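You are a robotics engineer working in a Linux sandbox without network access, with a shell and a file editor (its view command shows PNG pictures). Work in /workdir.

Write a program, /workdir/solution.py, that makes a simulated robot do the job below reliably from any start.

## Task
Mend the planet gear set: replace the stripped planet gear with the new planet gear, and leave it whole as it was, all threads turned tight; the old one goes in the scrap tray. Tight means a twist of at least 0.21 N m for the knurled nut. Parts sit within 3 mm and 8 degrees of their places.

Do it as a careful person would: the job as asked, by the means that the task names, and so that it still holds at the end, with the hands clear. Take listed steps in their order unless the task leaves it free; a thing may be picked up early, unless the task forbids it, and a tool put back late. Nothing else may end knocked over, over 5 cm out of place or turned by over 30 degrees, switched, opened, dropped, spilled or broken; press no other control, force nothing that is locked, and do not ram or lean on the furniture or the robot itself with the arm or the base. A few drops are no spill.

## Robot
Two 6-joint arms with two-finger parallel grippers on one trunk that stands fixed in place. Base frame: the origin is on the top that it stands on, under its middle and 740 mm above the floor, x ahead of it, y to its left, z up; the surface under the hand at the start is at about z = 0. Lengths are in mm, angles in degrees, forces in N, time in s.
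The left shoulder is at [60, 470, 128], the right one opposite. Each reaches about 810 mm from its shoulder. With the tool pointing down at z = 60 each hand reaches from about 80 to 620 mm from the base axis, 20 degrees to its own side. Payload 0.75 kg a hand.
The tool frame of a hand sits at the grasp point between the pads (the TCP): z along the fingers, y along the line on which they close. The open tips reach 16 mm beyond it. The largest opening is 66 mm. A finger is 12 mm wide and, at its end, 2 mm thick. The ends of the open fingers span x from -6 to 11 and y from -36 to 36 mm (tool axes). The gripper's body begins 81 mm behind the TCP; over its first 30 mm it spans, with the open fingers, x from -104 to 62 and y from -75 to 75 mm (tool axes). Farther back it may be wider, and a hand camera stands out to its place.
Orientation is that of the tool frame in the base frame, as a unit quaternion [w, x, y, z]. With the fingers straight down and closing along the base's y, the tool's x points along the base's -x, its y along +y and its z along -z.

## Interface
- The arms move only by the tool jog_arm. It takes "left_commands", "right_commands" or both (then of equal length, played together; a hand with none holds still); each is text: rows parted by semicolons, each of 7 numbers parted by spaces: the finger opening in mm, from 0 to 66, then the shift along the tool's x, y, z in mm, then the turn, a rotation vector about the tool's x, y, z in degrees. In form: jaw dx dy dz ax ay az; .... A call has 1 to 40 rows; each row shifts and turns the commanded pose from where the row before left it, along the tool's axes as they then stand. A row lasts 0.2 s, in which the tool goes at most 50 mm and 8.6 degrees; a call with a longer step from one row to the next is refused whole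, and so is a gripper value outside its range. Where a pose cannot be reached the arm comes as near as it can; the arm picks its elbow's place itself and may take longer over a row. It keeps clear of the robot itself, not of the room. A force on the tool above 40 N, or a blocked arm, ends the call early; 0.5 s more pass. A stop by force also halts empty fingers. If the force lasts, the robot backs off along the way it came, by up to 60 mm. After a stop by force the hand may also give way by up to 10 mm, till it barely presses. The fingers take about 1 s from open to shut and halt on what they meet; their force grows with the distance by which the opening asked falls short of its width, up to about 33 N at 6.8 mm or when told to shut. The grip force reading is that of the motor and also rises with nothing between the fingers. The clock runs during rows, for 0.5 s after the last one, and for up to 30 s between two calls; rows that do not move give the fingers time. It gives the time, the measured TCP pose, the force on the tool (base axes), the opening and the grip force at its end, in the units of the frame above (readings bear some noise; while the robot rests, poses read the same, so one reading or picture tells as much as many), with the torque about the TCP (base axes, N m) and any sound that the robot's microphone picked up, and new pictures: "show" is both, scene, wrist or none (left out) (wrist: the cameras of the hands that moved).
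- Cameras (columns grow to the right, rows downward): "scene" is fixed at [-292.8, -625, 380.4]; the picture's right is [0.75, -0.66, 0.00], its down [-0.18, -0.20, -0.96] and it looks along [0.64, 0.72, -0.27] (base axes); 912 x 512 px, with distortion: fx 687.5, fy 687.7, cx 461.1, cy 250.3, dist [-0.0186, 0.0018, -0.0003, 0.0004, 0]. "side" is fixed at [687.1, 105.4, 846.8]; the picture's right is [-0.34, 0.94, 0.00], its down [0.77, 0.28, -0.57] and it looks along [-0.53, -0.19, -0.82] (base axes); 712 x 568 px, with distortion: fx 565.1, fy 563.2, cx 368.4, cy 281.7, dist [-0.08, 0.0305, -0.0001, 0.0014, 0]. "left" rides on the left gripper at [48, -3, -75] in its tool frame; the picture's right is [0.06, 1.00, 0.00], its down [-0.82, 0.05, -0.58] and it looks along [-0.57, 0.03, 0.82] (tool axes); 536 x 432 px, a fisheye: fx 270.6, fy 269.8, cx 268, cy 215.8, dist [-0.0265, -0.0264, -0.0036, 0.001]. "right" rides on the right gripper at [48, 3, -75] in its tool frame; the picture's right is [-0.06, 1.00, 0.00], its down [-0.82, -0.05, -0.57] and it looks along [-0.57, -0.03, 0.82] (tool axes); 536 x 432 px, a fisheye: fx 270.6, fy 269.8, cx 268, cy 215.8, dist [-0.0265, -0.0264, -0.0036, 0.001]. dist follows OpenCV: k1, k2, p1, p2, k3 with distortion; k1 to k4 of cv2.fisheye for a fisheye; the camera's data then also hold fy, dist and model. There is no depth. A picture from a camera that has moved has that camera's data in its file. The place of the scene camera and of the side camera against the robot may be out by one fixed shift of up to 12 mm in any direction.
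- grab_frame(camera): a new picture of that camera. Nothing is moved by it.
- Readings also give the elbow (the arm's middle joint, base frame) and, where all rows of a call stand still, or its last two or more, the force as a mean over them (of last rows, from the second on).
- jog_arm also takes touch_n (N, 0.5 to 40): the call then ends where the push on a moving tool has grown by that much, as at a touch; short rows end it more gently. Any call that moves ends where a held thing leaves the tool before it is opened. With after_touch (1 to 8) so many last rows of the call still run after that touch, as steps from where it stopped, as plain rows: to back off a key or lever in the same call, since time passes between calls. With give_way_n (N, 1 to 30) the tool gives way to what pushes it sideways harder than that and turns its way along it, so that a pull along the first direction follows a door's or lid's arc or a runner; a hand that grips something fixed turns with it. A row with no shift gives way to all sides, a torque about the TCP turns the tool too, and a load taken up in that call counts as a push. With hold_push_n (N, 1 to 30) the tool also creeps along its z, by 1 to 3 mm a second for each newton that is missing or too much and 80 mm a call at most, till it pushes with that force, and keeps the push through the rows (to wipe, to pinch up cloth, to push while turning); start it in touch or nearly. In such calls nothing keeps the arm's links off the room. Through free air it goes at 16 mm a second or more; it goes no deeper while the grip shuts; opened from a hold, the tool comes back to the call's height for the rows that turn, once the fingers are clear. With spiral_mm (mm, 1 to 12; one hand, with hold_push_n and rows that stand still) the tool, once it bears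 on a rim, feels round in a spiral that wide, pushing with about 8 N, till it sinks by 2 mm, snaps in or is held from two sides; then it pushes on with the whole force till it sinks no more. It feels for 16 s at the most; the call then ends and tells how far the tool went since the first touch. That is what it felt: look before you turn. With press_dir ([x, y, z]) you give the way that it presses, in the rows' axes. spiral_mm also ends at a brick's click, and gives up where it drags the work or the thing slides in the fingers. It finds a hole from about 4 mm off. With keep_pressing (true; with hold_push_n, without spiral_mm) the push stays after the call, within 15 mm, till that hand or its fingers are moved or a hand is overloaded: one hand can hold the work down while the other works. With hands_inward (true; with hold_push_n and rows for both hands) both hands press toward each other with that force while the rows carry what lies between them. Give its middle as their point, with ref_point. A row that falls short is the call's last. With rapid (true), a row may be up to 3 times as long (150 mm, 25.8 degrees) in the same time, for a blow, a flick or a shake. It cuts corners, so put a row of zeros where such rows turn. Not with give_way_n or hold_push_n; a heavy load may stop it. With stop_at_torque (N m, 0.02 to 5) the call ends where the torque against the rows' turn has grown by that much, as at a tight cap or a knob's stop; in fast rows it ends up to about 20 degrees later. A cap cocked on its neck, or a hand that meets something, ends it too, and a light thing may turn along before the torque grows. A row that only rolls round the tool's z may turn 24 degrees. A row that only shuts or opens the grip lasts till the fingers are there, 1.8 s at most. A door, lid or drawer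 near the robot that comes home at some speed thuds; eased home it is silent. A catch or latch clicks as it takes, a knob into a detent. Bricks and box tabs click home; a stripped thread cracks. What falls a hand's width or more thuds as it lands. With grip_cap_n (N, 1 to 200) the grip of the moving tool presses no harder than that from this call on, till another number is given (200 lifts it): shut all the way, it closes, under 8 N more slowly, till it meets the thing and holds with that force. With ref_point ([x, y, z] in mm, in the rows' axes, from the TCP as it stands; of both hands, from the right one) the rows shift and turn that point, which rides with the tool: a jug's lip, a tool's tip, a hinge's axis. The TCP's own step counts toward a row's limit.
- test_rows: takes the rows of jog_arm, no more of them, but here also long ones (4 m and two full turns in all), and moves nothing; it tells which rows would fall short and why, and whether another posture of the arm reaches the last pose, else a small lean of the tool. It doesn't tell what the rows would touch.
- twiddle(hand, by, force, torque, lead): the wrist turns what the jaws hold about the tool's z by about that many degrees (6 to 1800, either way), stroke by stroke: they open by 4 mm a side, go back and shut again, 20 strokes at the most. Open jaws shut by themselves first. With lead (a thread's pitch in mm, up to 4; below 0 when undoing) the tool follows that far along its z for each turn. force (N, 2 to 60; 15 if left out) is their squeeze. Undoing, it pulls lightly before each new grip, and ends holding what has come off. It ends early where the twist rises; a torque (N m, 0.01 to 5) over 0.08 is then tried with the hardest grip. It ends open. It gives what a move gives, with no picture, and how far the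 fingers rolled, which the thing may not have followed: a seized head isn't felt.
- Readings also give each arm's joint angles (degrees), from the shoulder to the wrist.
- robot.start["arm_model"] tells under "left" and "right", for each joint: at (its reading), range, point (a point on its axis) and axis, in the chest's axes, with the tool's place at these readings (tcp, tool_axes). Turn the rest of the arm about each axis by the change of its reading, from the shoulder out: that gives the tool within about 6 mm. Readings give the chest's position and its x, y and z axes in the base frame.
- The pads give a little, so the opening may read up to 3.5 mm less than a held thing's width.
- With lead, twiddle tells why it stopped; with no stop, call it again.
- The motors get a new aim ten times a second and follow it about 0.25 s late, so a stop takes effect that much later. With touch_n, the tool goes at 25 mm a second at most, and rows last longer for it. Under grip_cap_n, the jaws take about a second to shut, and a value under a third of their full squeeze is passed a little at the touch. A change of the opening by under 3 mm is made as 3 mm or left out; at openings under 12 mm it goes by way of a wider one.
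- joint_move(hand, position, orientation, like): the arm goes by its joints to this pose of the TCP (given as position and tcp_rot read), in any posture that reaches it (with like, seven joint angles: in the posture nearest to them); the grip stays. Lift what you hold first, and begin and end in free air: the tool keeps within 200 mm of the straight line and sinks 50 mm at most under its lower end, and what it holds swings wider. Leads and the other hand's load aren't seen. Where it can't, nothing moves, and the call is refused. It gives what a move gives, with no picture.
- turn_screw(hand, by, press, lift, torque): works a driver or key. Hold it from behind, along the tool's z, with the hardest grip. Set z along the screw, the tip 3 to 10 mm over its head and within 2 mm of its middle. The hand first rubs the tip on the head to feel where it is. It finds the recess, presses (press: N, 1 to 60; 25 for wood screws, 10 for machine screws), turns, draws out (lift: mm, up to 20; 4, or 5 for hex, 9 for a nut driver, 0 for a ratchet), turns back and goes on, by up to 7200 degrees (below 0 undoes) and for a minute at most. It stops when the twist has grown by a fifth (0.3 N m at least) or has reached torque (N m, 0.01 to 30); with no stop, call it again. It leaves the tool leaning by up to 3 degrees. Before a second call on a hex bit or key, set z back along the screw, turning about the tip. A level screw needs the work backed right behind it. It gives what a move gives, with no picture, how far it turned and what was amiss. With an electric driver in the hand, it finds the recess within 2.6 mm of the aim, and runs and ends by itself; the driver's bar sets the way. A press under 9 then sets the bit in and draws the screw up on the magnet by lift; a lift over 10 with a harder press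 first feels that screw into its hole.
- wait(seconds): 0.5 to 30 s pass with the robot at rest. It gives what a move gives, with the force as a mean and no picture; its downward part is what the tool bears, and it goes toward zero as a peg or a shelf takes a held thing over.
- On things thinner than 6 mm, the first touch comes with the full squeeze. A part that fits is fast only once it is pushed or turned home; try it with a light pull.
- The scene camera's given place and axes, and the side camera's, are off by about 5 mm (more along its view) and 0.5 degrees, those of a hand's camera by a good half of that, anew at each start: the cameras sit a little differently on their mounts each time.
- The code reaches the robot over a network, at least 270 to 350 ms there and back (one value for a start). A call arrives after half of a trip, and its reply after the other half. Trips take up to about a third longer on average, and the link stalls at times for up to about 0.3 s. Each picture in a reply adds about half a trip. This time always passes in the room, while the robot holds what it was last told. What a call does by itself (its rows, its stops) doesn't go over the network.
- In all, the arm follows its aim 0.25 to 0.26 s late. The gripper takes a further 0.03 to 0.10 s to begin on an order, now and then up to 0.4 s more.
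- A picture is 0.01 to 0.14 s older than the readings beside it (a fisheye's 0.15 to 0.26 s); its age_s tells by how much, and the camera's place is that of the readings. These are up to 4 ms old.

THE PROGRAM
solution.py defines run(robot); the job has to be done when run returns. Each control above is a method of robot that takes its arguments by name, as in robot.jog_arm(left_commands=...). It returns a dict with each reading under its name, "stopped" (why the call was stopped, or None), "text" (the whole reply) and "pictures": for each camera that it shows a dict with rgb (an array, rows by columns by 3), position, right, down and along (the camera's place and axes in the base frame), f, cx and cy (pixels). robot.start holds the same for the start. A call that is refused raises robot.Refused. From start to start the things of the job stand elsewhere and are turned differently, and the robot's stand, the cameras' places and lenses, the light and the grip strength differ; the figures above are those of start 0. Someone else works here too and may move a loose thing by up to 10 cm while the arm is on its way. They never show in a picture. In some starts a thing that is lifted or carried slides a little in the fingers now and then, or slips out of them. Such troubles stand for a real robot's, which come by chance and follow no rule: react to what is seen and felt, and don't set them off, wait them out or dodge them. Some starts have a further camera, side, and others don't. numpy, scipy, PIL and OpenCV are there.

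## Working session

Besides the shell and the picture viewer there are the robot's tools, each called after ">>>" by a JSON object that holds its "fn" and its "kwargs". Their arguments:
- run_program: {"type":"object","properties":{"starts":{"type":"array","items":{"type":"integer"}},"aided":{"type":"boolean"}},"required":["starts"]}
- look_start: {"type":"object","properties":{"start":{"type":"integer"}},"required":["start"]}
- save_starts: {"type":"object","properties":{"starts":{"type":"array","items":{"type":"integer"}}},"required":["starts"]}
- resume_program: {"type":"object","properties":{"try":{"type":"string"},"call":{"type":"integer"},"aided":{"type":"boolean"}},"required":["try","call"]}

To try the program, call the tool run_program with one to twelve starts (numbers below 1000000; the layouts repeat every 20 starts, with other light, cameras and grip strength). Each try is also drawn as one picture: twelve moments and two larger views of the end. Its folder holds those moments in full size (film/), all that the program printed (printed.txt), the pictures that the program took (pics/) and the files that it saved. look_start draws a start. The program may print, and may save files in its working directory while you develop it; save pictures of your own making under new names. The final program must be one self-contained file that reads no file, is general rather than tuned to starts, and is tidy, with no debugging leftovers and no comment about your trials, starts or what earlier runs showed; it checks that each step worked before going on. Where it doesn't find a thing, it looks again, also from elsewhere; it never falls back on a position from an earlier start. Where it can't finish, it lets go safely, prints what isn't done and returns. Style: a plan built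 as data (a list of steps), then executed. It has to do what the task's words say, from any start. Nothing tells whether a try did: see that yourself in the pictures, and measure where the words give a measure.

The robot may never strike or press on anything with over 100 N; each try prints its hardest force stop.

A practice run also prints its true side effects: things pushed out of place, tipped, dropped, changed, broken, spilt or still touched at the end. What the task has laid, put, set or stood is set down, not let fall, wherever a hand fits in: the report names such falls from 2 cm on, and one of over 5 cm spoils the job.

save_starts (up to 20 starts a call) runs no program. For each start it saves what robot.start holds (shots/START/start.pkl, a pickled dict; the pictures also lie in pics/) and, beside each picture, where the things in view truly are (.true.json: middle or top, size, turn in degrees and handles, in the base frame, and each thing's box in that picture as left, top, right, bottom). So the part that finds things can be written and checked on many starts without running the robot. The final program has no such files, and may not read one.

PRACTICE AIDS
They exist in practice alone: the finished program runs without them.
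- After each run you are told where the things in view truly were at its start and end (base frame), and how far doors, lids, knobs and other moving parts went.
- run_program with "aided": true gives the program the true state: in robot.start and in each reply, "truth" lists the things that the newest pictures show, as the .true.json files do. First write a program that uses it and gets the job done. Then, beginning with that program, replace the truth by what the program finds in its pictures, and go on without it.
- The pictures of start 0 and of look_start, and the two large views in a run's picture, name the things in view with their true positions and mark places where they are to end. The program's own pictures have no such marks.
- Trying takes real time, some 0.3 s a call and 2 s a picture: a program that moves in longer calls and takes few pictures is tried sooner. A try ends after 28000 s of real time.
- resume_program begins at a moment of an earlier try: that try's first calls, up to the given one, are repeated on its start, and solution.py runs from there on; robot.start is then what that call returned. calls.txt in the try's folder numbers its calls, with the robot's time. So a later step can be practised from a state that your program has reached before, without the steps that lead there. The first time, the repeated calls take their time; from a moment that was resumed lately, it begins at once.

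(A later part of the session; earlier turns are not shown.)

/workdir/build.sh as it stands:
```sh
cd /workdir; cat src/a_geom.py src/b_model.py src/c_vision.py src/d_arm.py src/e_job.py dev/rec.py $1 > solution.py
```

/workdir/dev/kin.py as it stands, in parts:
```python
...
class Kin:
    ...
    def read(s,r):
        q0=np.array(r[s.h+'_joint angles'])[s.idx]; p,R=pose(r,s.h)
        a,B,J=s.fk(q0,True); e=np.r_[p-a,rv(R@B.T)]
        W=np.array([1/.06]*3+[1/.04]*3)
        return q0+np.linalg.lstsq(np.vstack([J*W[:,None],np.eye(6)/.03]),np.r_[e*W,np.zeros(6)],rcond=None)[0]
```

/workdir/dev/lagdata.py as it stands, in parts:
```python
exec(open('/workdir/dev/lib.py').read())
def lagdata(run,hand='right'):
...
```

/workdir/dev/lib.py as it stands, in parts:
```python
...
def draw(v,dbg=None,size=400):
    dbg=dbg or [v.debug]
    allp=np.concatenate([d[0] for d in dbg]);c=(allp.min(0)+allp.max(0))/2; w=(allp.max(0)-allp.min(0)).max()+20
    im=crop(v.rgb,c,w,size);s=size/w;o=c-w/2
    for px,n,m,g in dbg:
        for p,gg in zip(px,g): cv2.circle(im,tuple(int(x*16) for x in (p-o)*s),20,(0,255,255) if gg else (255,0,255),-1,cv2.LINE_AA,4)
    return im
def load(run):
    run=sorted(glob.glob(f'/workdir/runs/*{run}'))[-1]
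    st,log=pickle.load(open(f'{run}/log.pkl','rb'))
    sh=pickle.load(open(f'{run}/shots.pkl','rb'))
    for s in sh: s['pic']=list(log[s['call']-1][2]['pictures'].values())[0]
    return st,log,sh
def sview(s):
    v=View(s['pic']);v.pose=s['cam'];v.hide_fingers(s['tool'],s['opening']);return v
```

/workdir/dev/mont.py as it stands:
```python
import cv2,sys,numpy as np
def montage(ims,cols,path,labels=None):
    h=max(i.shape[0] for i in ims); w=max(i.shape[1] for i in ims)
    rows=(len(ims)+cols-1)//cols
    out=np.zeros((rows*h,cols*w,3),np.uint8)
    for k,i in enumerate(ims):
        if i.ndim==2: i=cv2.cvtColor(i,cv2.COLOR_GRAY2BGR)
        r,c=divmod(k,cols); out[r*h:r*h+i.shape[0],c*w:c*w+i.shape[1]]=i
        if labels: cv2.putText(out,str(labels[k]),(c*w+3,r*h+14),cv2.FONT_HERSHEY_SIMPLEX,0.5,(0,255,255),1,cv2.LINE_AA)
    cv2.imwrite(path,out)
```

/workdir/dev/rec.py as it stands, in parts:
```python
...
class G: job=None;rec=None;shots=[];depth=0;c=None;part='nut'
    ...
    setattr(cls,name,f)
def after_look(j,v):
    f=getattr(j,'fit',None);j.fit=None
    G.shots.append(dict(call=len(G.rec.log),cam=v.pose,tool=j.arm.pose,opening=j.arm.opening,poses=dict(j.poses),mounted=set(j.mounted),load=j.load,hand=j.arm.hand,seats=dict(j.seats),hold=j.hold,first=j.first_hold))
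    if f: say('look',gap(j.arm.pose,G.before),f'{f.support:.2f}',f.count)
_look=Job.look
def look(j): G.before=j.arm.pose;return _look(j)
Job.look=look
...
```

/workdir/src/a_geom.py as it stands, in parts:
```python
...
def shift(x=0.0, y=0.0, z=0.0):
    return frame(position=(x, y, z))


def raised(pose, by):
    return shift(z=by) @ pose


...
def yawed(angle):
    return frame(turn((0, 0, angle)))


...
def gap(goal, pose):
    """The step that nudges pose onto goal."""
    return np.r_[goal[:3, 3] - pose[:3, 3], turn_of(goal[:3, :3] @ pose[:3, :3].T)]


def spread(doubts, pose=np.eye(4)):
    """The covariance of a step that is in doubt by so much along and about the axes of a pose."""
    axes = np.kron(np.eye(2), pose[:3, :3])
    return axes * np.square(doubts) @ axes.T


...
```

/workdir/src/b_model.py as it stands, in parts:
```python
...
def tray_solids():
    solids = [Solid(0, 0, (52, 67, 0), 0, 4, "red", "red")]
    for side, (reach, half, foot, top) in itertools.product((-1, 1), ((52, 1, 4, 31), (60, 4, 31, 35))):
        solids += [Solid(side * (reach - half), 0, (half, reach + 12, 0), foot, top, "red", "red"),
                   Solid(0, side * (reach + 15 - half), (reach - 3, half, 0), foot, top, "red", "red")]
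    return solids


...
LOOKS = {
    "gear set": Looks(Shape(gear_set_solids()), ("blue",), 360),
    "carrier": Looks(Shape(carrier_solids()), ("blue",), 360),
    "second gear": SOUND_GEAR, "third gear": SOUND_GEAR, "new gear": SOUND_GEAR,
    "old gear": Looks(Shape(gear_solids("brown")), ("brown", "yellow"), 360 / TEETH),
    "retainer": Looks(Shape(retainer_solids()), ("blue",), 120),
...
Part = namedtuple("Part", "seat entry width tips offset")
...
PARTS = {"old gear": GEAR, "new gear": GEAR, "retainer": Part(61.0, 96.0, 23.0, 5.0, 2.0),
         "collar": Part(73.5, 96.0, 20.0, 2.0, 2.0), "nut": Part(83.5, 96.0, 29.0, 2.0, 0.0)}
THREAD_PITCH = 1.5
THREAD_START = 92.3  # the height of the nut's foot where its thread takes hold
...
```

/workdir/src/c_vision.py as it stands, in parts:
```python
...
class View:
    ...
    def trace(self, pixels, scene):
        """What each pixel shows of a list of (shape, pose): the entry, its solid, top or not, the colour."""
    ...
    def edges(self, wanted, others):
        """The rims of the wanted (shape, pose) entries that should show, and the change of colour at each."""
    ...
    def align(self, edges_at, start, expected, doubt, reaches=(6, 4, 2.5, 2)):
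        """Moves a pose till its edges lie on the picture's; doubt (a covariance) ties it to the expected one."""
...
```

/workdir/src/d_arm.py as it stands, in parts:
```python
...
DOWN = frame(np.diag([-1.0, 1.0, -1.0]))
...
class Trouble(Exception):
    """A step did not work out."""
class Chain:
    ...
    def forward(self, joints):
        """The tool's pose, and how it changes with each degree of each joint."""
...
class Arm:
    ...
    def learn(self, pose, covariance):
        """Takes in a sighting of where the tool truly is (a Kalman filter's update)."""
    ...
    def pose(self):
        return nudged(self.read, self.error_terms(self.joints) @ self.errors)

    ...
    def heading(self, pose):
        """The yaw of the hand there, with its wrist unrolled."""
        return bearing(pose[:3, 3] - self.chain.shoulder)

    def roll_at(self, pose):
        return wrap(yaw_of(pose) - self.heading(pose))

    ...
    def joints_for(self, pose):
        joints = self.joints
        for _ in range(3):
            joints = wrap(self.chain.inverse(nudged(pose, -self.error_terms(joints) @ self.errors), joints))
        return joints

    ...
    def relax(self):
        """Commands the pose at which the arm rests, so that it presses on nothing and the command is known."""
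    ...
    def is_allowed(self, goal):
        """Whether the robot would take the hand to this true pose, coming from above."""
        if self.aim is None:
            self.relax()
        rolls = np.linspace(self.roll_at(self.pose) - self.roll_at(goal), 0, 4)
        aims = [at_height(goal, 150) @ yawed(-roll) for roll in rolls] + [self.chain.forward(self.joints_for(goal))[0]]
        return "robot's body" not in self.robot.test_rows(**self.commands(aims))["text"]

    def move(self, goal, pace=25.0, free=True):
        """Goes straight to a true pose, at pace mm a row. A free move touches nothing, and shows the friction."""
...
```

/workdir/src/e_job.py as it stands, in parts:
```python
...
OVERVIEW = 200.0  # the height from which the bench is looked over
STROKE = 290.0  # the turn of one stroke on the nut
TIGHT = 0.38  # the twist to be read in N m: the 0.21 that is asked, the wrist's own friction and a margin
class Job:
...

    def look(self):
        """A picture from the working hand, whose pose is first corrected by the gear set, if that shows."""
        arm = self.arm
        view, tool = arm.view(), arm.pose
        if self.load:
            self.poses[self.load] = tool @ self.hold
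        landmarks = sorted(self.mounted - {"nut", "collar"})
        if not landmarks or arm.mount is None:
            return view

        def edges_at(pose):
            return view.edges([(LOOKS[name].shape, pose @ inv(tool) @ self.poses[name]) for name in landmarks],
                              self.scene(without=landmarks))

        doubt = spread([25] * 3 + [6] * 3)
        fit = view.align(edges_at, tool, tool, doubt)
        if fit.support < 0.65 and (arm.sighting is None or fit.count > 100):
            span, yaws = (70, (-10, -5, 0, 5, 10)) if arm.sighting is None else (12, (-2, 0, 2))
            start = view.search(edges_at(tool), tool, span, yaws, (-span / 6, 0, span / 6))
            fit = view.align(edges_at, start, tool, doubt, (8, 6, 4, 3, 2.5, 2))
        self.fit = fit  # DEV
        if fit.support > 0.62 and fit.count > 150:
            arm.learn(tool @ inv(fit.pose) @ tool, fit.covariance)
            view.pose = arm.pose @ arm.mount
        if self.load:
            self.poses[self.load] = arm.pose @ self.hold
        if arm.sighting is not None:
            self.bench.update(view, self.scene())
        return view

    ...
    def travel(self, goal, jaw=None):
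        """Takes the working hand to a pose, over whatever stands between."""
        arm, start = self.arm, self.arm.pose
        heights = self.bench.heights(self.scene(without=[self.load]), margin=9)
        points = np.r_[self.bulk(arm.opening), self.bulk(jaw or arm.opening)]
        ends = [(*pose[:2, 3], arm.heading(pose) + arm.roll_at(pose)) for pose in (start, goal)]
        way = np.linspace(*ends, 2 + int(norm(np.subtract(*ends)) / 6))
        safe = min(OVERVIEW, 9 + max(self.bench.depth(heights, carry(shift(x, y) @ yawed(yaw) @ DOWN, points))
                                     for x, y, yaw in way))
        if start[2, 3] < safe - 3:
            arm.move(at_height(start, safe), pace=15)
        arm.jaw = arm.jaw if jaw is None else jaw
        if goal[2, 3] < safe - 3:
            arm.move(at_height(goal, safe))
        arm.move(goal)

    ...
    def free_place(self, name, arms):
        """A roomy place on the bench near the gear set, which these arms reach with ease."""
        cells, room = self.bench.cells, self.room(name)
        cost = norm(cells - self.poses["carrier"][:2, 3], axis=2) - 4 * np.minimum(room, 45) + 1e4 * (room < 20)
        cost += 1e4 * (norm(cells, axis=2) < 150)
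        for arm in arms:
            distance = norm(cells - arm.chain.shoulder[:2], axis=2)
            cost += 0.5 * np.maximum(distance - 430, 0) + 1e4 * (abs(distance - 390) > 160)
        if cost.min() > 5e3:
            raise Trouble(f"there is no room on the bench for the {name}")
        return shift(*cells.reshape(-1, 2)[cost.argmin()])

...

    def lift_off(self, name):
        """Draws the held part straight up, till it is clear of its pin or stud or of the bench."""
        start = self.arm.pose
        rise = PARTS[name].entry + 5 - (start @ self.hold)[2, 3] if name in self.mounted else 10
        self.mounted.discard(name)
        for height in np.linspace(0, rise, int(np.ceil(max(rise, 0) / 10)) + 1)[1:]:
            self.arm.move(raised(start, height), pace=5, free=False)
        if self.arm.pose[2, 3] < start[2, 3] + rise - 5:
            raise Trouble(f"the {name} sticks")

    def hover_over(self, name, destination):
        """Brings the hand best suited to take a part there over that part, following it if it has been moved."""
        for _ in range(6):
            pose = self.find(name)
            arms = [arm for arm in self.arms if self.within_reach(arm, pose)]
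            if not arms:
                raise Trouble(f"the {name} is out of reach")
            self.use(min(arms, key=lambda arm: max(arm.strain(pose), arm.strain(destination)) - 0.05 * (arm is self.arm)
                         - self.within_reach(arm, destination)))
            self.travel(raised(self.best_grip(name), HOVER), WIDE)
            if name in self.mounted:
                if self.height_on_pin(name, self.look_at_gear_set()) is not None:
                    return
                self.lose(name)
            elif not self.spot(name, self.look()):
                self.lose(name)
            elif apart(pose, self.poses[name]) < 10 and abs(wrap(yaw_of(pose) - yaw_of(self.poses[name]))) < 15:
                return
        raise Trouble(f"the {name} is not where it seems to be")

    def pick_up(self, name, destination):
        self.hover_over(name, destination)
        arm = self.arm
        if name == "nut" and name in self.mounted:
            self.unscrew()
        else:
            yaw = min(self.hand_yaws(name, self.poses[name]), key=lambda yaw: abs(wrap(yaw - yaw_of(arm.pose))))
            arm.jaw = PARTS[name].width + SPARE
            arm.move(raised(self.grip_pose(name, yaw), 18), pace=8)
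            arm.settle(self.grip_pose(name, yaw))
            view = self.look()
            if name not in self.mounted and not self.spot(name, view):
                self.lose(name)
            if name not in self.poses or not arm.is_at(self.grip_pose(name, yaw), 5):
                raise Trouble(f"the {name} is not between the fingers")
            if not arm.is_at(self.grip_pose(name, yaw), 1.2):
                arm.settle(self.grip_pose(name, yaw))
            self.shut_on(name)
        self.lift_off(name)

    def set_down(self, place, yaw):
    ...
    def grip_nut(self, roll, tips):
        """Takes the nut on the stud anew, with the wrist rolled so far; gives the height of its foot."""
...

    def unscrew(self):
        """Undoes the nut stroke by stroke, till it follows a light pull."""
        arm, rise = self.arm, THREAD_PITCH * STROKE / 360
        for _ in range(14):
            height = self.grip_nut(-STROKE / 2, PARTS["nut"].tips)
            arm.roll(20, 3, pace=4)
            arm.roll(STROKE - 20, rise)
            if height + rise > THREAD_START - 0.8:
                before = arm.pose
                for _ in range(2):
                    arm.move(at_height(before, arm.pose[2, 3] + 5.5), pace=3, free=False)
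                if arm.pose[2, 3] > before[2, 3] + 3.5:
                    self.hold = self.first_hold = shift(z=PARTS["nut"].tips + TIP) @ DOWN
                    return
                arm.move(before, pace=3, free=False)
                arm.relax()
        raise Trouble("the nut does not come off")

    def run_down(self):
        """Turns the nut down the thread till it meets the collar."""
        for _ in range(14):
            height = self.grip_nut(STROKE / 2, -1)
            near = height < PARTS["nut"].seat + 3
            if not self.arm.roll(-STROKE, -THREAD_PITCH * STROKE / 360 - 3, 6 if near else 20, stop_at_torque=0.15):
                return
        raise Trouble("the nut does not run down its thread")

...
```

View /workdir/v/a.png

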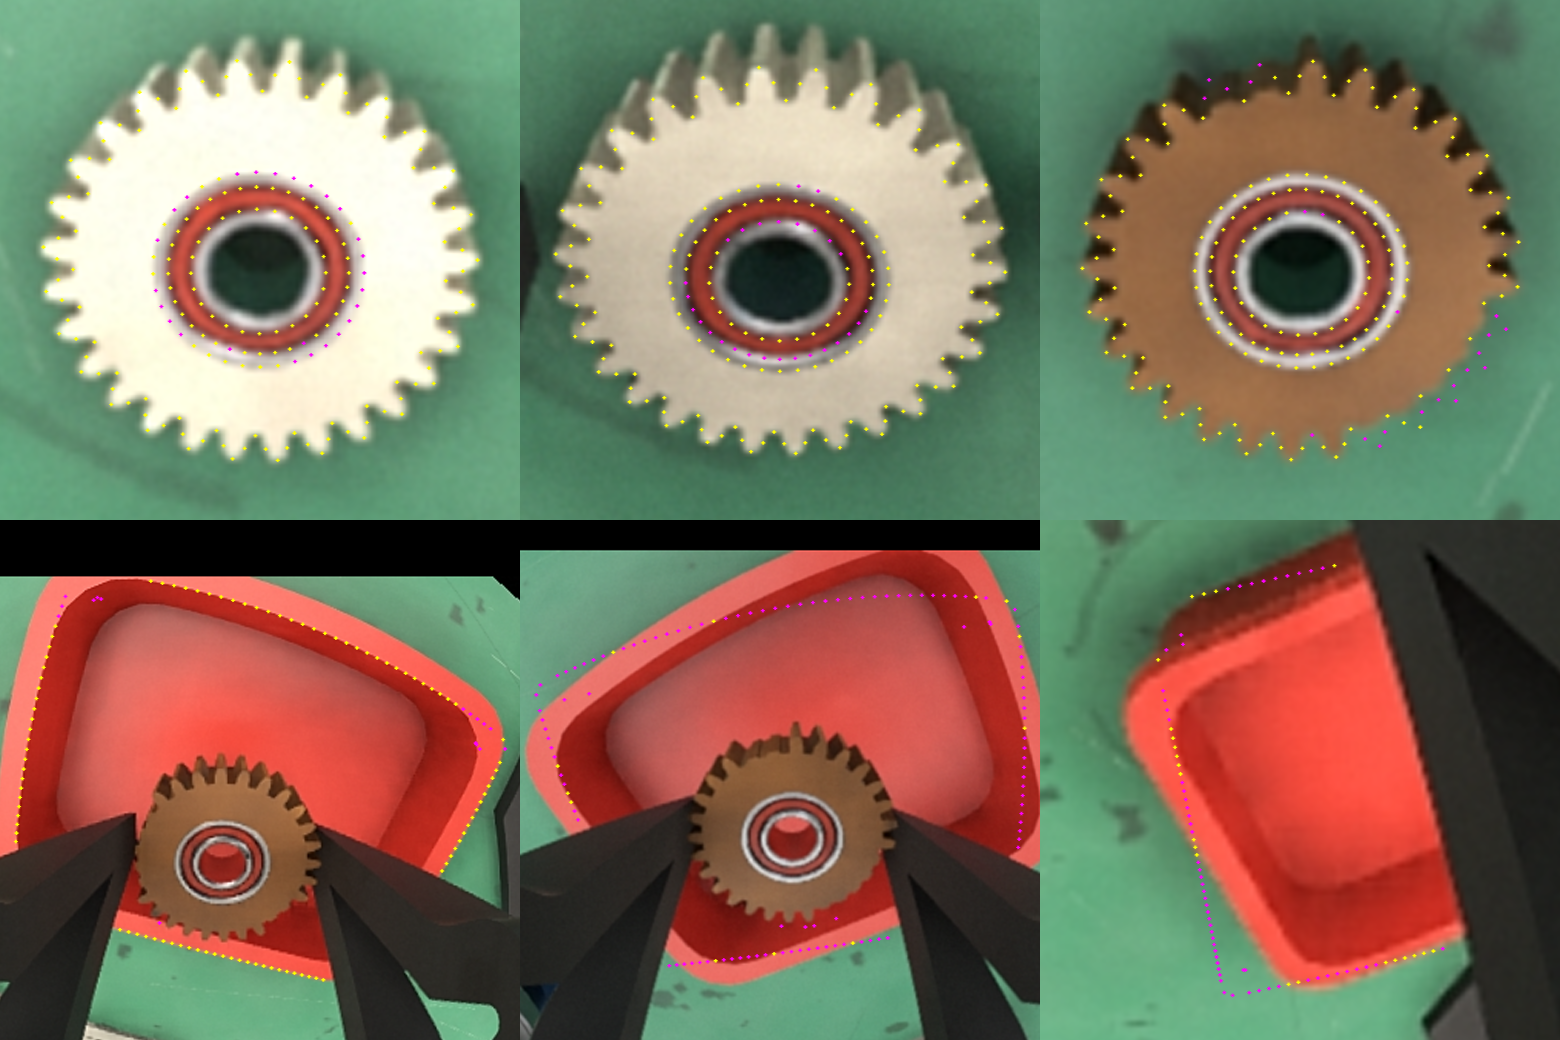

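```bash
cd /workdir && python - <<'EOF'
def sub(p,pairs):
    s=open(p).read()
    for a,b in pairs:
        assert s.count(a)==1,(p,a,s.count(a))
        s=s.replace(a,b)
    open(p,'w').write(s)
open('dev/sub.py','w').write('''def sub(p,pairs):
    p='/workdir/'+p;s=open(p).read()
    for a,b in pairs:
        assert s.count(a)==1,(p,a,s.count(a))
        s=s.replace(a,b)
    open(p,'w').write(s)
def between(p,a,b,new):
    p='/workdir/'+p;s=open(p).read();i=s.index(a);j=s.index(b,i)
    open(p,'w').write(s[:i]+new+s[j:])
''')
exec(open('dev/sub.py').read())
sub('src/b_model.py',[("((52, 1, 4, 31), (60, 4, 31, 35))","((54, 1, 4, 32), (64.5, 4.5, 32, 35))"),('"nut": Part(83.5,','"nut": Part(83.3,')])
between('src/d_arm.py',"        rolls = np.linspace(self.roll_at","        return \"robot's body\"",'''        ahead = shift(230, self.chain.shoulder[1] / 3, 200)
        aims = [ahead @ yawed(self.heading(ahead) + roll) @ DOWN
                for roll in np.linspace(self.roll_at(self.pose), self.roll_at(goal), 4)]
        aims.append(self.chain.forward(self.joints_for(goal))[0])
''')
sub('src/e_job.py',[("    def look(self):","    def look(self, tolerance=np.inf):"),
("        if fit.support > 0.62 and fit.count > 150:\n            arm.learn(tool @ inv(fit.pose) @ tool, fit.covariance)",
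 "        seen = tool @ inv(fit.pose) @ tool\n        if fit.support > 0.62 and fit.count > 150 and norm(gap(seen, tool)[:3]) < tolerance:\n            arm.learn(seen, fit.covariance)"),
("(norm(cells, axis=2) < 150)","((norm(cells, axis=2) < 150) | (cells[..., 0] < 70))"),
("        if goal[2, 3] < safe - 3:\n","        if norm(way[:, :2], axis=1).min() < min(MAST_BERTH, *norm(way[[0, -1], :2], axis=1)) - 5:\n            arm.move(shift(220, way[:, 1].mean(), OVERVIEW) @ yawed(way[:, 2].mean()) @ DOWN)\n        if goal[2, 3] < safe - 3:\n"),
("STROKE = 290.0","MAST_BERTH = 130.0  # how far the hand keeps from the robot's mast\nSTROKE = 290.0"),
])
between('src/e_job.py',"    def lift_off(","    def hover_over(",'''    def comes_up(self, start, rise):
        """Raises the hand by so much over the start; says whether it got there and the carrier stayed down."""
        arm = self.arm
        arm.move(raised(start, rise), pace=4, free=False)
        self.look(tolerance=2.5)
        return arm.sighting is arm.read and arm.pose[2, 3] > start[2, 3] + rise - 4.5

    def draw_off(self, name):
        """Draws the held part up till it is clear of its pin or stud. The carrier only stands in its base."""
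        arm, start = self.arm, self.arm.pose
        rise = max(PARTS[name].entry + 6 - (start @ self.hold)[2, 3], 1)
        for _ in range(3):
            if all(self.comes_up(start, share * rise) for share in np.linspace(0, 1, int(np.ceil(rise / 10)) + 1)[1:]):
                self.mounted.discard(name)
                return
            arm.move(start, pace=4, free=False)
        raise Trouble(f"the {name} sticks")

''')
sub('src/e_job.py',[("        self.lift_off(name)\n","        if name in self.mounted:\n            self.draw_off(name)\n        else:\n            arm.move(raised(arm.pose, 10), pace=5, free=False)\n"),
('sorted(self.mounted - {"nut", "collar"})','sorted(self.mounted - {"nut", "collar", self.load})')])
between('src/e_job.py',"    def unscrew(","    def run_down(",'''    def unscrew(self):
        """Undoes the nut stroke by stroke. Once it should be off the thread, it is tried with a light pull."""
        arm, rise, level = self.arm, THREAD_PITCH * STROKE / 360, PARTS["nut"].seat
        for _ in range(14):
            seen = self.grip_nut(-STROKE / 2, 1)
            level = np.clip(level, seen - 1.7, seen + 0.2) + rise
            arm.roll(20, 2.5, pace=4)
            arm.roll(STROKE - 20, rise)
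            if level > THREAD_START:
                self.hold = self.first_hold = shift(z=self.hold[2, 3]) @ DOWN
                start = arm.pose
                if self.comes_up(start, 8):
                    return
                arm.move(start, pace=3, free=False)
                arm.relax()
        raise Trouble("the nut does not come off")

''')
sub('dev/rec.py',[("def look(j): G.before=j.arm.pose;return _look(j)","def look(j,*a,**k): G.before=j.arm.pose;return _look(j,*a,**k)"),("def after_look(j,v):","def after_look(j,v,*a,**k):")])
EOF
cat > sum.sh <<'EOF'
# brief of troubles in a batch
for d in /workdir/runs/$1_start*; do echo "== $d"; grep -h "TROUBLE\|##\|REFUSED\|Error" $d/trace.txt | grep -v "torque grew" | awk '{k=$1; if(k!=p||$2=="##")print; if($2!="##")p=k}' | cut -c1-${2:-230} | head -${3:-8}; done
EOF
sh build.sh
```

```text
(no output)
```

>>> {"fn": "run_program", "kwargs": {"starts": [4,21,23,25,27,29,30,31,32,34,36,39], "aided": true}}

```text
start 4: the program ran to its end; ended at 697 s after 357 calls; force stops 0; side effects: none; picture: runs/012_start4/film.png
truly, at the start (base frame, mm): planet gear middle [384.0, -30.0, 53.0], turned -90.0 degrees; planet gear middle [333.0, -1.0, 53.0], turned -90.0 degrees; planet gear middle [356.0, -227.0, 7.0], turned 71.0 degrees; gear retainer middle [358.0, -30.0, 67.0], turned -90.0 degrees; brass collar middle [350.0, -30.0, 78.0], turned -90.0 degrees; knurled nut middle [350.0, -30.0, 89.0], turned -90.0 degrees; stripped planet gear middle [333.0, -60.0, 53.0], turned -90.0 degrees; scrap scrap tray top [330.0, 200.0, 4.0], turned -90.0 degrees; scrap tray middle [330.0, 200.0, 18.0], turned -90.0 degrees; planet carrier middle [350.0, -30.0, 55.0], turned -90.0 degrees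; leaflet middle [586.0, -61.0, 133.0], turned -93.0 degrees
truly, at the end (base frame, mm): planet gear middle [384.0, -31.0, 53.0], turned -91.0 degrees; planet gear middle [333.0, -1.0, 53.0], turned -91.0 degrees; planet gear middle [333.0, -59.0, 53.0], turned 40.0 degrees; gear retainer middle [359.0, -30.0, 67.0], turned -92.0 degrees; brass collar middle [350.0, -30.0, 78.0], turned -92.0 degrees; knurled nut middle [350.0, -30.0, 89.0], turned 104.0 degrees; stripped planet gear middle [337.0, 198.0, 11.0], turned -45.0 degrees; scrap scrap tray top [330.0, 200.0, 4.0], turned -90.0 degrees; scrap tray middle [330.0, 200.0, 18.0], turned -90.0 degrees; planet carrier middle [350.0, -30.0, 55.0], turned -91.0 degrees; leaflet middle [586.0, -61.0, 133.0], turned -93.0 degrees
The gear set is mended.

start 21: the program ran to its end; ended at 735 s after 373 calls; force stops 0; side effects: none; picture: runs/012_start21/film.png
truly, at the start (base frame, mm): planet gear middle [334.0, -80.0, 53.0], turned -90.0 degrees; planet gear middle [283.0, -51.0, 53.0], turned -90.0 degrees; planet gear middle [118.0, -125.0, 7.0], turned 105.0 degrees; gear retainer middle [308.0, -80.0, 67.0], turned -90.0 degrees; brass collar middle [300.0, -80.0, 78.0], turned -90.0 degrees; knurled nut middle [300.0, -80.0, 89.0], turned -90.0 degrees; stripped planet gear middle [283.0, -110.0, 53.0], turned -90.0 degrees; scrap scrap tray top [280.0, 150.0, 4.0], turned -90.0 degrees; leaflet middle [479.0, -208.0, 133.0], turned -92.0 degrees; scrap tray middle [280.0, 150.0, 18.0], turned -90.0 degrees; planet carrier middle [300.0, -80.0, 55.0], turned -90.0 degrees
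truly, at the end (base frame, mm): planet gear middle [334.0, -81.0, 53.0], turned -91.0 degrees; planet gear middle [283.0, -51.0, 53.0], turned -91.0 degrees; planet gear middle [283.0, -109.0, 53.0], turned 134.0 degrees; gear retainer middle [309.0, -80.0, 67.0], turned -92.0 degrees; brass collar middle [300.0, -80.0, 78.0], turned -94.0 degrees; knurled nut middle [300.0, -80.0, 89.0], turned 54.0 degrees; stripped planet gear middle [278.0, 145.0, 11.0], turned -59.0 degrees; scrap scrap tray top [280.0, 150.0, 4.0], turned -90.0 degrees; scrap tray middle [280.0, 150.0, 18.0], turned -90.0 degrees; leaflet middle [479.0, -208.0, 133.0], turned -92.0 degrees; planet carrier middle [300.0, -80.0, 55.0], turned -91.0 degrees
The gear set is mended.

start 23: the program ran to its end; ended at 695 s after 339 calls; force stops 0; side effects: none; picture: runs/012_start23/film.png
truly, at the start (base frame, mm): planet gear middle [184.0, -30.0, 53.0], turned -90.0 degrees; planet gear middle [133.0, -1.0, 53.0], turned -90.0 degrees; planet gear middle [255.0, -15.0, 7.0], turned 180.0 degrees; gear retainer middle [158.0, -30.0, 67.0], turned -90.0 degrees; brass collar middle [150.0, -30.0, 78.0], turned -90.0 degrees; knurled nut middle [150.0, -30.0, 89.0], turned -90.0 degrees; stripped planet gear middle [133.0, -59.0, 53.0], turned -90.0 degrees; scrap scrap tray top [130.0, 200.0, 4.0], turned -90.0 degrees; leaflet middle [447.0, 52.0, 133.0], turned -80.0 degrees; planet carrier middle [150.0, -30.0, 55.0], turned -90.0 degrees; scrap tray middle [130.0, 200.0, 18.0], turned -90.0 degrees
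truly, at the end (base frame, mm): planet gear middle [184.0, -31.0, 53.0], turned -91.0 degrees; planet gear middle [134.0, -1.0, 53.0], turned -91.0 degrees; planet gear middle [133.0, -59.0, 53.0], turned 179.0 degrees; gear retainer middle [159.0, -30.0, 67.0], turned -92.0 degrees; brass collar middle [150.0, -30.0, 78.0], turned -149.0 degrees; knurled nut middle [150.0, -30.0, 89.0], turned 146.0 degrees; stripped planet gear middle [124.0, 202.0, 11.0], turned -135.0 degrees; scrap scrap tray top [130.0, 200.0, 4.0], turned -90.0 degrees; scrap tray middle [130.0, 200.0, 18.0], turned -90.0 degrees; planet carrier middle [150.0, -30.0, 55.0], turned -91.0 degrees; leaflet middle [447.0, 52.0, 133.0], turned -80.0 degrees
The gear set is mended.

start 25: the program ran to its end; ended at 762 s after 392 calls; force stops 0; side effects: none; picture: runs/012_start25/film.png
truly, at the start (base frame, mm): planet gear middle [184.0, 20.0, 53.0], turned -90.0 degrees; planet gear middle [133.0, 49.0, 53.0], turned -90.0 degrees; planet gear middle [215.0, -110.0, 7.0], turned -74.0 degrees; gear retainer middle [159.0, 20.0, 67.0], turned -90.0 degrees; brass collar middle [150.0, 20.0, 78.0], turned -90.0 degrees; knurled nut middle [150.0, 20.0, 89.0], turned -90.0 degrees; stripped planet gear middle [133.0, -9.0, 53.0], turned -90.0 degrees; scrap scrap tray top [130.0, 250.0, 4.0], turned -90.0 degrees; leaflet middle [443.0, 71.0, 133.0], turned -100.0 degrees; planet carrier middle [150.0, 20.0, 55.0], turned -90.0 degrees; scrap tray middle [130.0, 250.0, 18.0], turned -90.0 degrees
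truly, at the end (base frame, mm): planet gear middle [184.0, 20.0, 53.0], turned -91.0 degrees; planet gear middle [134.0, 50.0, 53.0], turned -91.0 degrees; planet gear middle [132.0, -9.0, 53.0], turned -90.0 degrees; gear retainer middle [159.0, 20.0, 67.0], turned -92.0 degrees; brass collar middle [150.0, 20.0, 78.0], turned -104.0 degrees; knurled nut middle [150.0, 20.0, 89.0], turned 110.0 degrees; stripped planet gear middle [122.0, 244.0, 11.0], turned -119.0 degrees; scrap tray middle [130.0, 250.0, 18.0], turned -90.0 degrees; leaflet middle [443.0, 71.0, 133.0], turned -100.0 degrees; planet carrier middle [150.0, 20.0, 55.0], turned -91.0 degrees
Trouble when trying to turn the nut tight: the nut does not get tight
The gear set is mended.

start 27: the program ran to its end; ended at 723 s after 369 calls; force stops 0; side effects: none; picture: runs/012_start27/film.png
truly, at the start (base frame, mm): planet gear middle [334.0, -80.0, 53.0], turned -90.0 degrees; planet gear middle [283.0, -51.0, 53.0], turned -90.0 degrees; planet gear middle [106.0, -149.0, 7.0], turned 81.0 degrees; gear retainer middle [308.0, -80.0, 67.0], turned -90.0 degrees; brass collar middle [300.0, -80.0, 78.0], turned -90.0 degrees; knurled nut middle [300.0, -80.0, 89.0], turned -90.0 degrees; stripped planet gear middle [283.0, -110.0, 53.0], turned -90.0 degrees; scrap scrap tray top [280.0, 150.0, 4.0], turned -90.0 degrees; planet carrier middle [300.0, -80.0, 55.0], turned -90.0 degrees; scrap tray middle [280.0, 150.0, 18.0], turned -90.0 degrees; leaflet middle [562.0, -6.0, 133.0], turned -105.0 degrees
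truly, at the end (base frame, mm): planet gear middle [334.0, -81.0, 53.0], turned -91.0 degrees; planet gear middle [284.0, -50.0, 53.0], turned -91.0 degrees; planet gear middle [282.0, -109.0, 53.0], turned 96.0 degrees; gear retainer middle [309.0, -80.0, 67.0], turned -92.0 degrees; brass collar middle [300.0, -80.0, 78.0], turned -107.0 degrees; knurled nut middle [300.0, -80.0, 89.0], turned 82.0 degrees; stripped planet gear middle [280.0, 144.0, 11.0], turned -29.0 degrees; scrap scrap tray top [280.0, 150.0, 4.0], turned -90.0 degrees; scrap tray middle [280.0, 150.0, 18.0], turned -90.0 degrees; planet carrier middle [300.0, -80.0, 55.0], turned -91.0 degrees
The gear set is mended.

start 29: the program ran to its end; ended at 658 s after 346 calls; force stops 0; side effects: none; picture: runs/012_start29/film.png
truly, at the start (base frame, mm): planet gear middle [184.0, 20.0, 53.0], turned -90.0 degrees; planet gear middle [133.0, 49.0, 53.0], turned -90.0 degrees; planet gear middle [214.0, -192.0, 7.0], turned -90.0 degrees; gear retainer middle [159.0, 20.0, 67.0], turned -90.0 degrees; brass collar middle [150.0, 20.0, 78.0], turned -90.0 degrees; knurled nut middle [150.0, 20.0, 89.0], turned -90.0 degrees; stripped planet gear middle [133.0, -9.0, 53.0], turned -90.0 degrees; scrap scrap tray top [130.0, 250.0, 4.0], turned -90.0 degrees; leaflet middle [394.0, 15.0, 133.0], turned -83.0 degrees; planet carrier middle [150.0, 20.0, 55.0], turned -90.0 degrees; scrap tray middle [130.0, 250.0, 18.0], turned -90.0 degrees
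truly, at the end (base frame, mm): planet gear middle [184.0, 20.0, 53.0], turned -90.0 degrees; planet gear middle [133.0, 50.0, 53.0], turned -90.0 degrees; planet gear middle [133.0, -9.0, 53.0], turned 31.0 degrees; gear retainer middle [158.0, 20.0, 67.0], turned -90.0 degrees; brass collar middle [150.0, 21.0, 79.0], turned -165.0 degrees; knurled nut middle [231.0, 127.0, 6.0], turned -125.0 degrees; stripped planet gear middle [124.0, 244.0, 11.0], turned -133.0 degrees; scrap scrap tray top [130.0, 250.0, 4.0], turned -90.0 degrees; scrap tray middle [130.0, 250.0, 18.0], turned -90.0 degrees; planet carrier middle [150.0, 20.0, 55.0], turned -90.0 degrees; leaflet middle [396.0, 12.0, 133.0], turned -83.0 degrees
Trouble when trying to start the nut on its thread: the nut does not sit in the fingers as it should
Trouble when trying to start the nut on its thread: the nut does not sit in the fingers as it should
Trouble when trying to start the nut on its thread: the nut does not sit in the fingers as it should
Trouble when trying to start the nut on its thread: the nut does not sit in the fingers as it should
Not done: start the nut on its thread; turn the nut tight; take the hands clear.

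start 30: the program ran to its end; ended at 667 s after 344 calls; force stops 0; side effects: none; picture: runs/012_start30/film.png
truly, at the start (base frame, mm): planet gear middle [184.0, 20.0, 53.0], turned -90.0 degrees; planet gear middle [133.0, 49.0, 53.0], turned -90.0 degrees; planet gear middle [86.0, -145.0, 7.0], turned 90.0 degrees; gear retainer middle [159.0, 20.0, 67.0], turned -90.0 degrees; brass collar middle [150.0, 20.0, 78.0], turned -90.0 degrees; knurled nut middle [150.0, 20.0, 89.0], turned -90.0 degrees; stripped planet gear middle [133.0, -9.0, 53.0], turned -90.0 degrees; scrap scrap tray top [130.0, 250.0, 4.0], turned -90.0 degrees; leaflet middle [381.0, 108.0, 133.0], turned -97.0 degrees; planet carrier middle [150.0, 20.0, 55.0], turned -90.0 degrees; scrap tray middle [130.0, 250.0, 18.0], turned -90.0 degrees
truly, at the end (base frame, mm): planet gear middle [184.0, 20.0, 53.0], turned -90.0 degrees; planet gear middle [133.0, 50.0, 53.0], turned -90.0 degrees; planet gear middle [133.0, -9.0, 53.0], turned 90.0 degrees; gear retainer middle [158.0, 20.0, 67.0], turned -90.0 degrees; brass collar middle [150.0, 21.0, 79.0], turned -165.0 degrees; knurled nut middle [231.0, 123.0, 6.0], turned -121.0 degrees; stripped planet gear middle [126.0, 238.0, 11.0], turned -149.0 degrees; scrap scrap tray top [130.0, 250.0, 4.0], turned -90.0 degrees; scrap tray middle [130.0, 250.0, 18.0], turned -90.0 degrees; leaflet middle [381.0, 108.0, 133.0], turned -97.0 degrees; planet carrier middle [150.0, 20.0, 55.0], turned -90.0 degrees
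Trouble when trying to start the nut on its thread: the nut does not sit in the fingers as it should
Trouble when trying to start the nut on its thread: the nut does not sit in the fingers as it should
Trouble when trying to start the nut on its thread: the nut does not sit in the fingers as it should
Trouble when trying to start the nut on its thread: the nut does not sit in the fingers as it should
Not done: start the nut on its thread; turn the nut tight; take the hands clear.

start 31: the program ran to its end; ended at 702 s after 334 calls; force stops 0; side effects: none; picture: runs/012_start31/film.png
truly, at the start (base frame, mm): planet gear middle [184.0, 20.0, 53.0], turned -90.0 degrees; planet gear middle [133.0, 49.0, 53.0], turned -90.0 degrees; planet gear middle [248.0, -127.0, 7.0], turned -76.0 degrees; gear retainer middle [159.0, 20.0, 67.0], turned -90.0 degrees; brass collar middle [150.0, 20.0, 78.0], turned -90.0 degrees; knurled nut middle [150.0, 20.0, 89.0], turned -90.0 degrees; stripped planet gear middle [133.0, -9.0, 53.0], turned -90.0 degrees; scrap scrap tray top [130.0, 250.0, 4.0], turned -90.0 degrees; leaflet middle [398.0, -101.0, 133.0], turned -92.0 degrees; planet carrier middle [150.0, 20.0, 55.0], turned -90.0 degrees; scrap tray middle [130.0, 250.0, 18.0], turned -90.0 degrees
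truly, at the end (base frame, mm): planet gear middle [184.0, 19.0, 53.0], turned -91.0 degrees; planet gear middle [134.0, 50.0, 53.0], turned -91.0 degrees; planet gear middle [132.0, -9.0, 53.0], turned -151.0 degrees; gear retainer middle [146.0, 28.0, 67.0], turned 29.0 degrees; brass collar middle [150.0, 20.0, 78.0], turned 146.0 degrees; knurled nut middle [150.0, 20.0, 89.0], turned 173.0 degrees; stripped planet gear middle [128.0, 246.0, 11.0], turned -115.0 degrees; scrap scrap tray top [130.0, 250.0, 4.0], turned -90.0 degrees; scrap tray middle [130.0, 250.0, 18.0], turned -90.0 degrees; leaflet middle [398.0, -101.0, 133.0], turned -92.0 degrees; planet carrier middle [150.0, 20.0, 55.0], turned -91.0 degrees
The gear set is mended.

start 32: the program ran to its end; ended at 727 s after 359 calls; force stops 0; side effects: none; picture: runs/012_start32/film.png
truly, at the start (base frame, mm): planet gear middle [284.0, -130.0, 53.0], turned -90.0 degrees; planet gear middle [233.0, -101.0, 53.0], turned -90.0 degrees; planet gear middle [377.0, -55.0, 7.0], turned -69.0 degrees; gear retainer middle [258.0, -130.0, 67.0], turned -90.0 degrees; brass collar middle [250.0, -130.0, 78.0], turned -90.0 degrees; knurled nut middle [250.0, -130.0, 89.0], turned -90.0 degrees; stripped planet gear middle [233.0, -159.0, 53.0], turned -90.0 degrees; scrap scrap tray top [230.0, 100.0, 4.0], turned -90.0 degrees; scrap tray middle [230.0, 100.0, 18.0], turned -90.0 degrees; leaflet middle [554.0, -80.0, 133.0], turned -83.0 degrees; planet carrier middle [250.0, -130.0, 55.0], turned -90.0 degrees
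truly, at the end (base frame, mm): planet gear middle [284.0, -131.0, 53.0], turned -91.0 degrees; planet gear middle [233.0, -101.0, 53.0], turned -91.0 degrees; planet gear middle [233.0, -159.0, 53.0], turned -25.0 degrees; gear retainer middle [246.0, -137.0, 67.0], turned 148.0 degrees; brass collar middle [250.0, -130.0, 78.0], turned -94.0 degrees; knurled nut middle [250.0, -130.0, 89.0], turned 72.0 degrees; stripped planet gear middle [238.0, 93.0, 11.0], turned -15.0 degrees; scrap scrap tray top [230.0, 100.0, 4.0], turned -90.0 degrees; planet carrier middle [250.0, -130.0, 55.0], turned -91.0 degrees; scrap tray middle [230.0, 100.0, 18.0], turned -90.0 degrees; leaflet middle [554.0, -80.0, 133.0], turned -83.0 degrees
The gear set is mended.

start 34: the program ran to its end; ended at 673 s after 343 calls; force stops 0; side effects: none; picture: runs/012_start34/film.png
truly, at the start (base frame, mm): planet gear middle [334.0, 20.0, 53.0], turned -90.0 degrees; planet gear middle [283.0, 49.0, 53.0], turned -90.0 degrees; planet gear middle [241.0, -248.0, 7.0], turned -58.0 degrees; gear retainer middle [309.0, 20.0, 67.0], turned -90.0 degrees; brass collar middle [300.0, 20.0, 78.0], turned -90.0 degrees; knurled nut middle [300.0, 20.0, 89.0], turned -90.0 degrees; stripped planet gear middle [283.0, -10.0, 53.0], turned -90.0 degrees; scrap scrap tray top [280.0, 250.0, 4.0], turned -90.0 degrees; planet carrier middle [300.0, 20.0, 55.0], turned -90.0 degrees; scrap tray middle [280.0, 250.0, 18.0], turned -90.0 degrees; leaflet middle [548.0, 7.0, 133.0], turned -89.0 degrees
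truly, at the end (base frame, mm): planet gear middle [334.0, 20.0, 53.0], turned -90.0 degrees; planet gear middle [283.0, 50.0, 53.0], turned -90.0 degrees; planet gear middle [283.0, -9.0, 53.0], turned -88.0 degrees; gear retainer middle [308.0, 20.0, 67.0], turned -90.0 degrees; brass collar middle [300.0, 20.0, 79.0], turned -150.0 degrees; knurled nut middle [185.0, 52.0, 6.0], turned 157.0 degrees; stripped planet gear middle [283.0, 242.0, 11.0], turned -148.0 degrees; scrap scrap tray top [280.0, 250.0, 4.0], turned -90.0 degrees; scrap tray middle [280.0, 250.0, 18.0], turned -90.0 degrees; planet carrier middle [300.0, 20.0, 55.0], turned -90.0 degrees
Trouble when trying to start the nut on its thread: the nut does not sit in the fingers as it should
Trouble when trying to start the nut on its thread: the nut does not sit in the fingers as it should
Trouble when trying to start the nut on its thread: stopped in row 8 (left hand): the held thing left the tool; the commanded pose is now the measured one
Trouble when trying to start the nut on its thread: the nut does not sit in the fingers as it should
Not done: start the nut on its thread; turn the nut tight; take the hands clear.

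start 36: the program ran to its end; ended at 678 s after 341 calls; force stops 0; side effects: none; picture: runs/012_start36/film.png
truly, at the start (base frame, mm): planet gear middle [234.0, 20.0, 53.0], turned -90.0 degrees; planet gear middle [183.0, 49.0, 53.0], turned -90.0 degrees; planet gear middle [227.0, 129.0, 7.0], turned 64.0 degrees; gear retainer middle [208.0, 20.0, 67.0], turned -90.0 degrees; brass collar middle [200.0, 20.0, 78.0], turned -90.0 degrees; knurled nut middle [200.0, 20.0, 89.0], turned -90.0 degrees; stripped planet gear middle [183.0, -9.0, 53.0], turned -90.0 degrees; scrap scrap tray top [180.0, 250.0, 4.0], turned -90.0 degrees; scrap tray middle [180.0, 250.0, 18.0], turned -90.0 degrees; planet carrier middle [200.0, 20.0, 55.0], turned -90.0 degrees; leaflet middle [451.0, -34.0, 133.0], turned -90.0 degrees
truly, at the end (base frame, mm): planet gear middle [234.0, 19.0, 53.0], turned -91.0 degrees; planet gear middle [183.0, 49.0, 53.0], turned -91.0 degrees; planet gear middle [183.0, -9.0, 53.0], turned -147.0 degrees; gear retainer middle [208.0, 20.0, 67.0], turned -92.0 degrees; brass collar middle [200.0, 20.0, 78.0], turned -94.0 degrees; knurled nut middle [200.0, 20.0, 89.0], turned 54.0 degrees; stripped planet gear middle [180.0, 246.0, 11.0], turned -149.0 degrees; scrap scrap tray top [180.0, 250.0, 4.0], turned -90.0 degrees; scrap tray middle [180.0, 250.0, 18.0], turned -90.0 degrees; planet carrier middle [200.0, 20.0, 55.0], turned -91.0 degrees; leaflet middle [451.0, -34.0, 133.0], turned -90.0 degrees
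The gear set is mended.

start 39: the program ran to its end; ended at 760 s after 369 calls; force stops 0; side effects: none; picture: runs/012_start39/film.png
truly, at the start (base frame, mm): planet gear middle [184.0, -80.0, 53.0], turned -90.0 degrees; planet gear middle [133.0, -51.0, 53.0], turned -90.0 degrees; planet gear middle [277.0, -253.0, 7.0], turned 21.0 degrees; gear retainer middle [158.0, -80.0, 67.0], turned -90.0 degrees; brass collar middle [150.0, -80.0, 78.0], turned -90.0 degrees; knurled nut middle [150.0, -80.0, 89.0], turned -90.0 degrees; stripped planet gear middle [133.0, -109.0, 53.0], turned -90.0 degrees; scrap scrap tray top [130.0, 150.0, 4.0], turned -90.0 degrees; leaflet middle [443.0, -140.0, 133.0], turned -85.0 degrees; planet carrier middle [150.0, -80.0, 55.0], turned -90.0 degrees
truly, at the end (base frame, mm): planet gear middle [184.0, -81.0, 53.0], turned -91.0 degrees; planet gear middle [133.0, -51.0, 53.0], turned -91.0 degrees; planet gear middle [132.0, -109.0, 53.0], turned -55.0 degrees; gear retainer middle [159.0, -80.0, 67.0], turned -92.0 degrees; brass collar middle [150.0, -80.0, 78.0], turned -142.0 degrees; knurled nut middle [150.0, -80.0, 89.0], turned 130.0 degrees; stripped planet gear middle [131.0, 149.0, 11.0], turned -44.0 degrees; scrap scrap tray top [130.0, 150.0, 4.0], turned -90.0 degrees; scrap tray middle [130.0, 150.0, 18.0], turned -90.0 degrees; planet carrier middle [150.0, -80.0, 55.0], turned -91.0 degrees; leaflet middle [443.0, -140.0, 133.0], turned -85.0 degrees
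The gear set is mended.
```

```bash
cd /workdir; sh sum.sh 012 200 5; cat > /tmp/t.py <<'EOF'
exec(open('/workdir/dev/lib.py').read())
ims=[]
for run in ('012_start29','012_start30','012_start34','012_start25'):
    st,log,sh=load(run)
    for s in [s for s in sh if s['load']=='nut' and s['call']>200 and s['tool'][2,3]>100][:2]:
        v=sview(s);name='nut';tool=s['tool'];oth=[(LOOKS[n].shape,p) for n,p in s['poses'].items() if n!=name]
        fit = v.align(lambda pose: v.edges([(LOOKS[name].shape, pose)], oth), tool @ s['hold'],tool @ s['first'], spread((2, 0.4, 1, 0.5, 2, 2), tool), (8, 6, 4, 2.5, 2))
        print(run,s['call'],fit.support,fit.count,gap(fit.pose,tool@s['first']));ims.append(draw(v,size=380))
montage(ims,4,'/workdir/v/a.png')
EOF
python /tmp/t.py
cat > dev/moved.py <<'EOF'
import sys,pickle,glob,numpy as np
for run in sorted(glob.glob(f'/workdir/runs/{sys.argv[1]}*')):
    st,log=pickle.load(open(f'{run}/log.pkl','rb'));last={}
    for i,(n,k,r) in enumerate(log):
        for t in r.get('truth') or []:
            if t['name'] in('leaflet','scrap tray','planet carrier'):
                c=np.r_[t['centre'],t['tilt']]
                if t['name'] in last and abs(c-last[t['name']]).max()>(1.5 if 'carr' in t['name'] else .5): print(run[-11:],i+1,t['name'],last[t['name']],c)
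                if 'carr' not in t['name'] or t['name'] not in last: last[t['name']]=c
EOF
python dev/moved.py 012
```

```text
== /workdir/runs/012_start21
== /workdir/runs/012_start23
== /workdir/runs/012_start25
361  TROUBLE tighten the nut does not get tight l[-0.8 -1. 97.5] y-107 t0.5 o28.6 g33 F[ 0. -7. 2.] q0.34 T[ 0. 0. 89.] y112 t0 f83
== /workdir/runs/012_start27
== /workdir/runs/012_start29
275   TROUBLE slide_on the nut does not sit in the fingers as it should l[ -0.5 -0.6 124.6] y67 t0.4 o28.9 g33 F[-2. 10. -2.] q-0.02 T[ 0. 1. 112.] y-133 t0 f106
295   TROUBLE slide_on the nut does not sit in the fingers as it should l[ -0.3 -0.5 125.6] y67 t0.3 o28.9 g33 F[-2. 10. -3.] q0.01 T[ -1. 0. 113.] y-133 t0 f107
316   TROUBLE slide_on the nut does not sit in the fingers as it should l[ 0.9 -0.1 126.4] y67 t0.3 o28.9 g33 F[-3. 12. -2.] q-0.00 T[ 1. 1. 114.] y-133 t1 f108
336   TROUBLE slide_on the nut does not sit in the fingers as it should l[ -0.4 0.2 124.5] y66 t0.2 o28.9 g33 F[-3. 12. -3.] q-0.02 T[ -1. 1. 112.] y-133 t1 f107
== /workdir/runs/012_start30
270   TROUBLE slide_on the nut does not sit in the fingers as it should l[ 0.1 0.4 127.3] y65 t0.4 o28.7 g33 F[-2. 10. -3.] q-0.01 T[ -1. 0. 114.] y-131 t1 f108
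290   TROUBLE slide_on the nut does not sit in the fingers as it should l[ 0.2 1.7 124.6] y66 t0.4 o28.7 g33 F[-2. 11. -3.] q-0.00 T[ -1. 2. 113.] y-131 t0 f107
311   TROUBLE slide_on the nut does not sit in the fingers as it should l[ 0.1 0.1 125.8] y66 t0.2 o28.7 g33 F[-2. 10. -2.] q0.03 T[ 0. 1. 112.] y-131 t0 f107
333   TROUBLE slide_on the nut does not sit in the fingers as it should l[ 0.8 1.1 117.4] y66 t0.2 o28.7 g33 F[-1. -1. 4.] q0.01 T[ 0. 1. 105.] y-130 t0 f100
== /workdir/runs/012_start31
== /workdir/runs/012_start32
== /workdir/runs/012_start34
276   TROUBLE slide_on the nut does not sit in the fingers as it should l[ -0.9 -0. 124.9] y83 t0.4 o28.5 g33 F[-6. 11. -4.] q-0.06 T[ -1. 1. 112.] y138 t0 f107
297   TROUBLE slide_on the nut does not sit in the fingers as it should l[ 0.6 0.7 126.5] y84 t0.7 o28.5 g32 F[-7. 12. -3.] q-0.01 T[ 0. 1. 113.] y168 t0 f108
316   ## jog_arm ['stopped in row 8 (left hand): the held thing left the tool; the commanded pose is now the measured one']
316   TROUBLE slide_on stopped in row 8 (left hand): the held thing left the tool; the commanded pose is now the measured one l[-115.1 32.5 90.1] y-60 t0.2 o0.0 g24 F[ 0. 1. -2.] q-0.01 T[-114. 29. 6.
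332   TROUBLE slide_on the nut does not sit in the fingers as it should l[ -0.4 0.2 124.4] y84 t0.3 o28.9 g33 F[-6. 10. -2.] q0.01 T[ -1. 0. 112.] y-119 t0 f106
== /workdir/runs/012_start36
== /workdir/runs/012_start39
== /workdir/runs/012_start4
012_start29 275 0.323943661971831 23 [-0.07 -0.27  0.06 -0.11  0.07  0.  ]
012_start29 295 0.3472222222222222 25 [ 0.24  0.09  0.05 -0.29  0.15 -0.  ]
012_start30 270 0.4246575342465753 31 [ 0.1   0.11  0.55  1.23 -0.57 -0.  ]
012_start30 290 0.47058823529411764 32 [ 0.12  0.14 -0.13  0.56 -0.24 -0.  ]
012_start34 276 0.4714285714285714 33 [-0.03  0.15 -0.23 -0.65  0.07  0.  ]
012_start34 297 0.4057971014492754 28 [-0.08  0.2   0.42  1.19 -0.14 -0.  ]
012_start25 278 0.7808219178082192 57 [-0.05  0.1  -0.17 -0.3   0.07  0.01]
012_start25 280 0.7534246575342466 55 [-0.08  0.07 -0.08 -0.23  0.05  0.  ]
012_start29 151 leaflet [394.  15. 133.   0.] [395.  13. 133.   0.]
012_start29 212 leaflet [395.  13. 133.   0.] [396.  12. 133.   0.]
```

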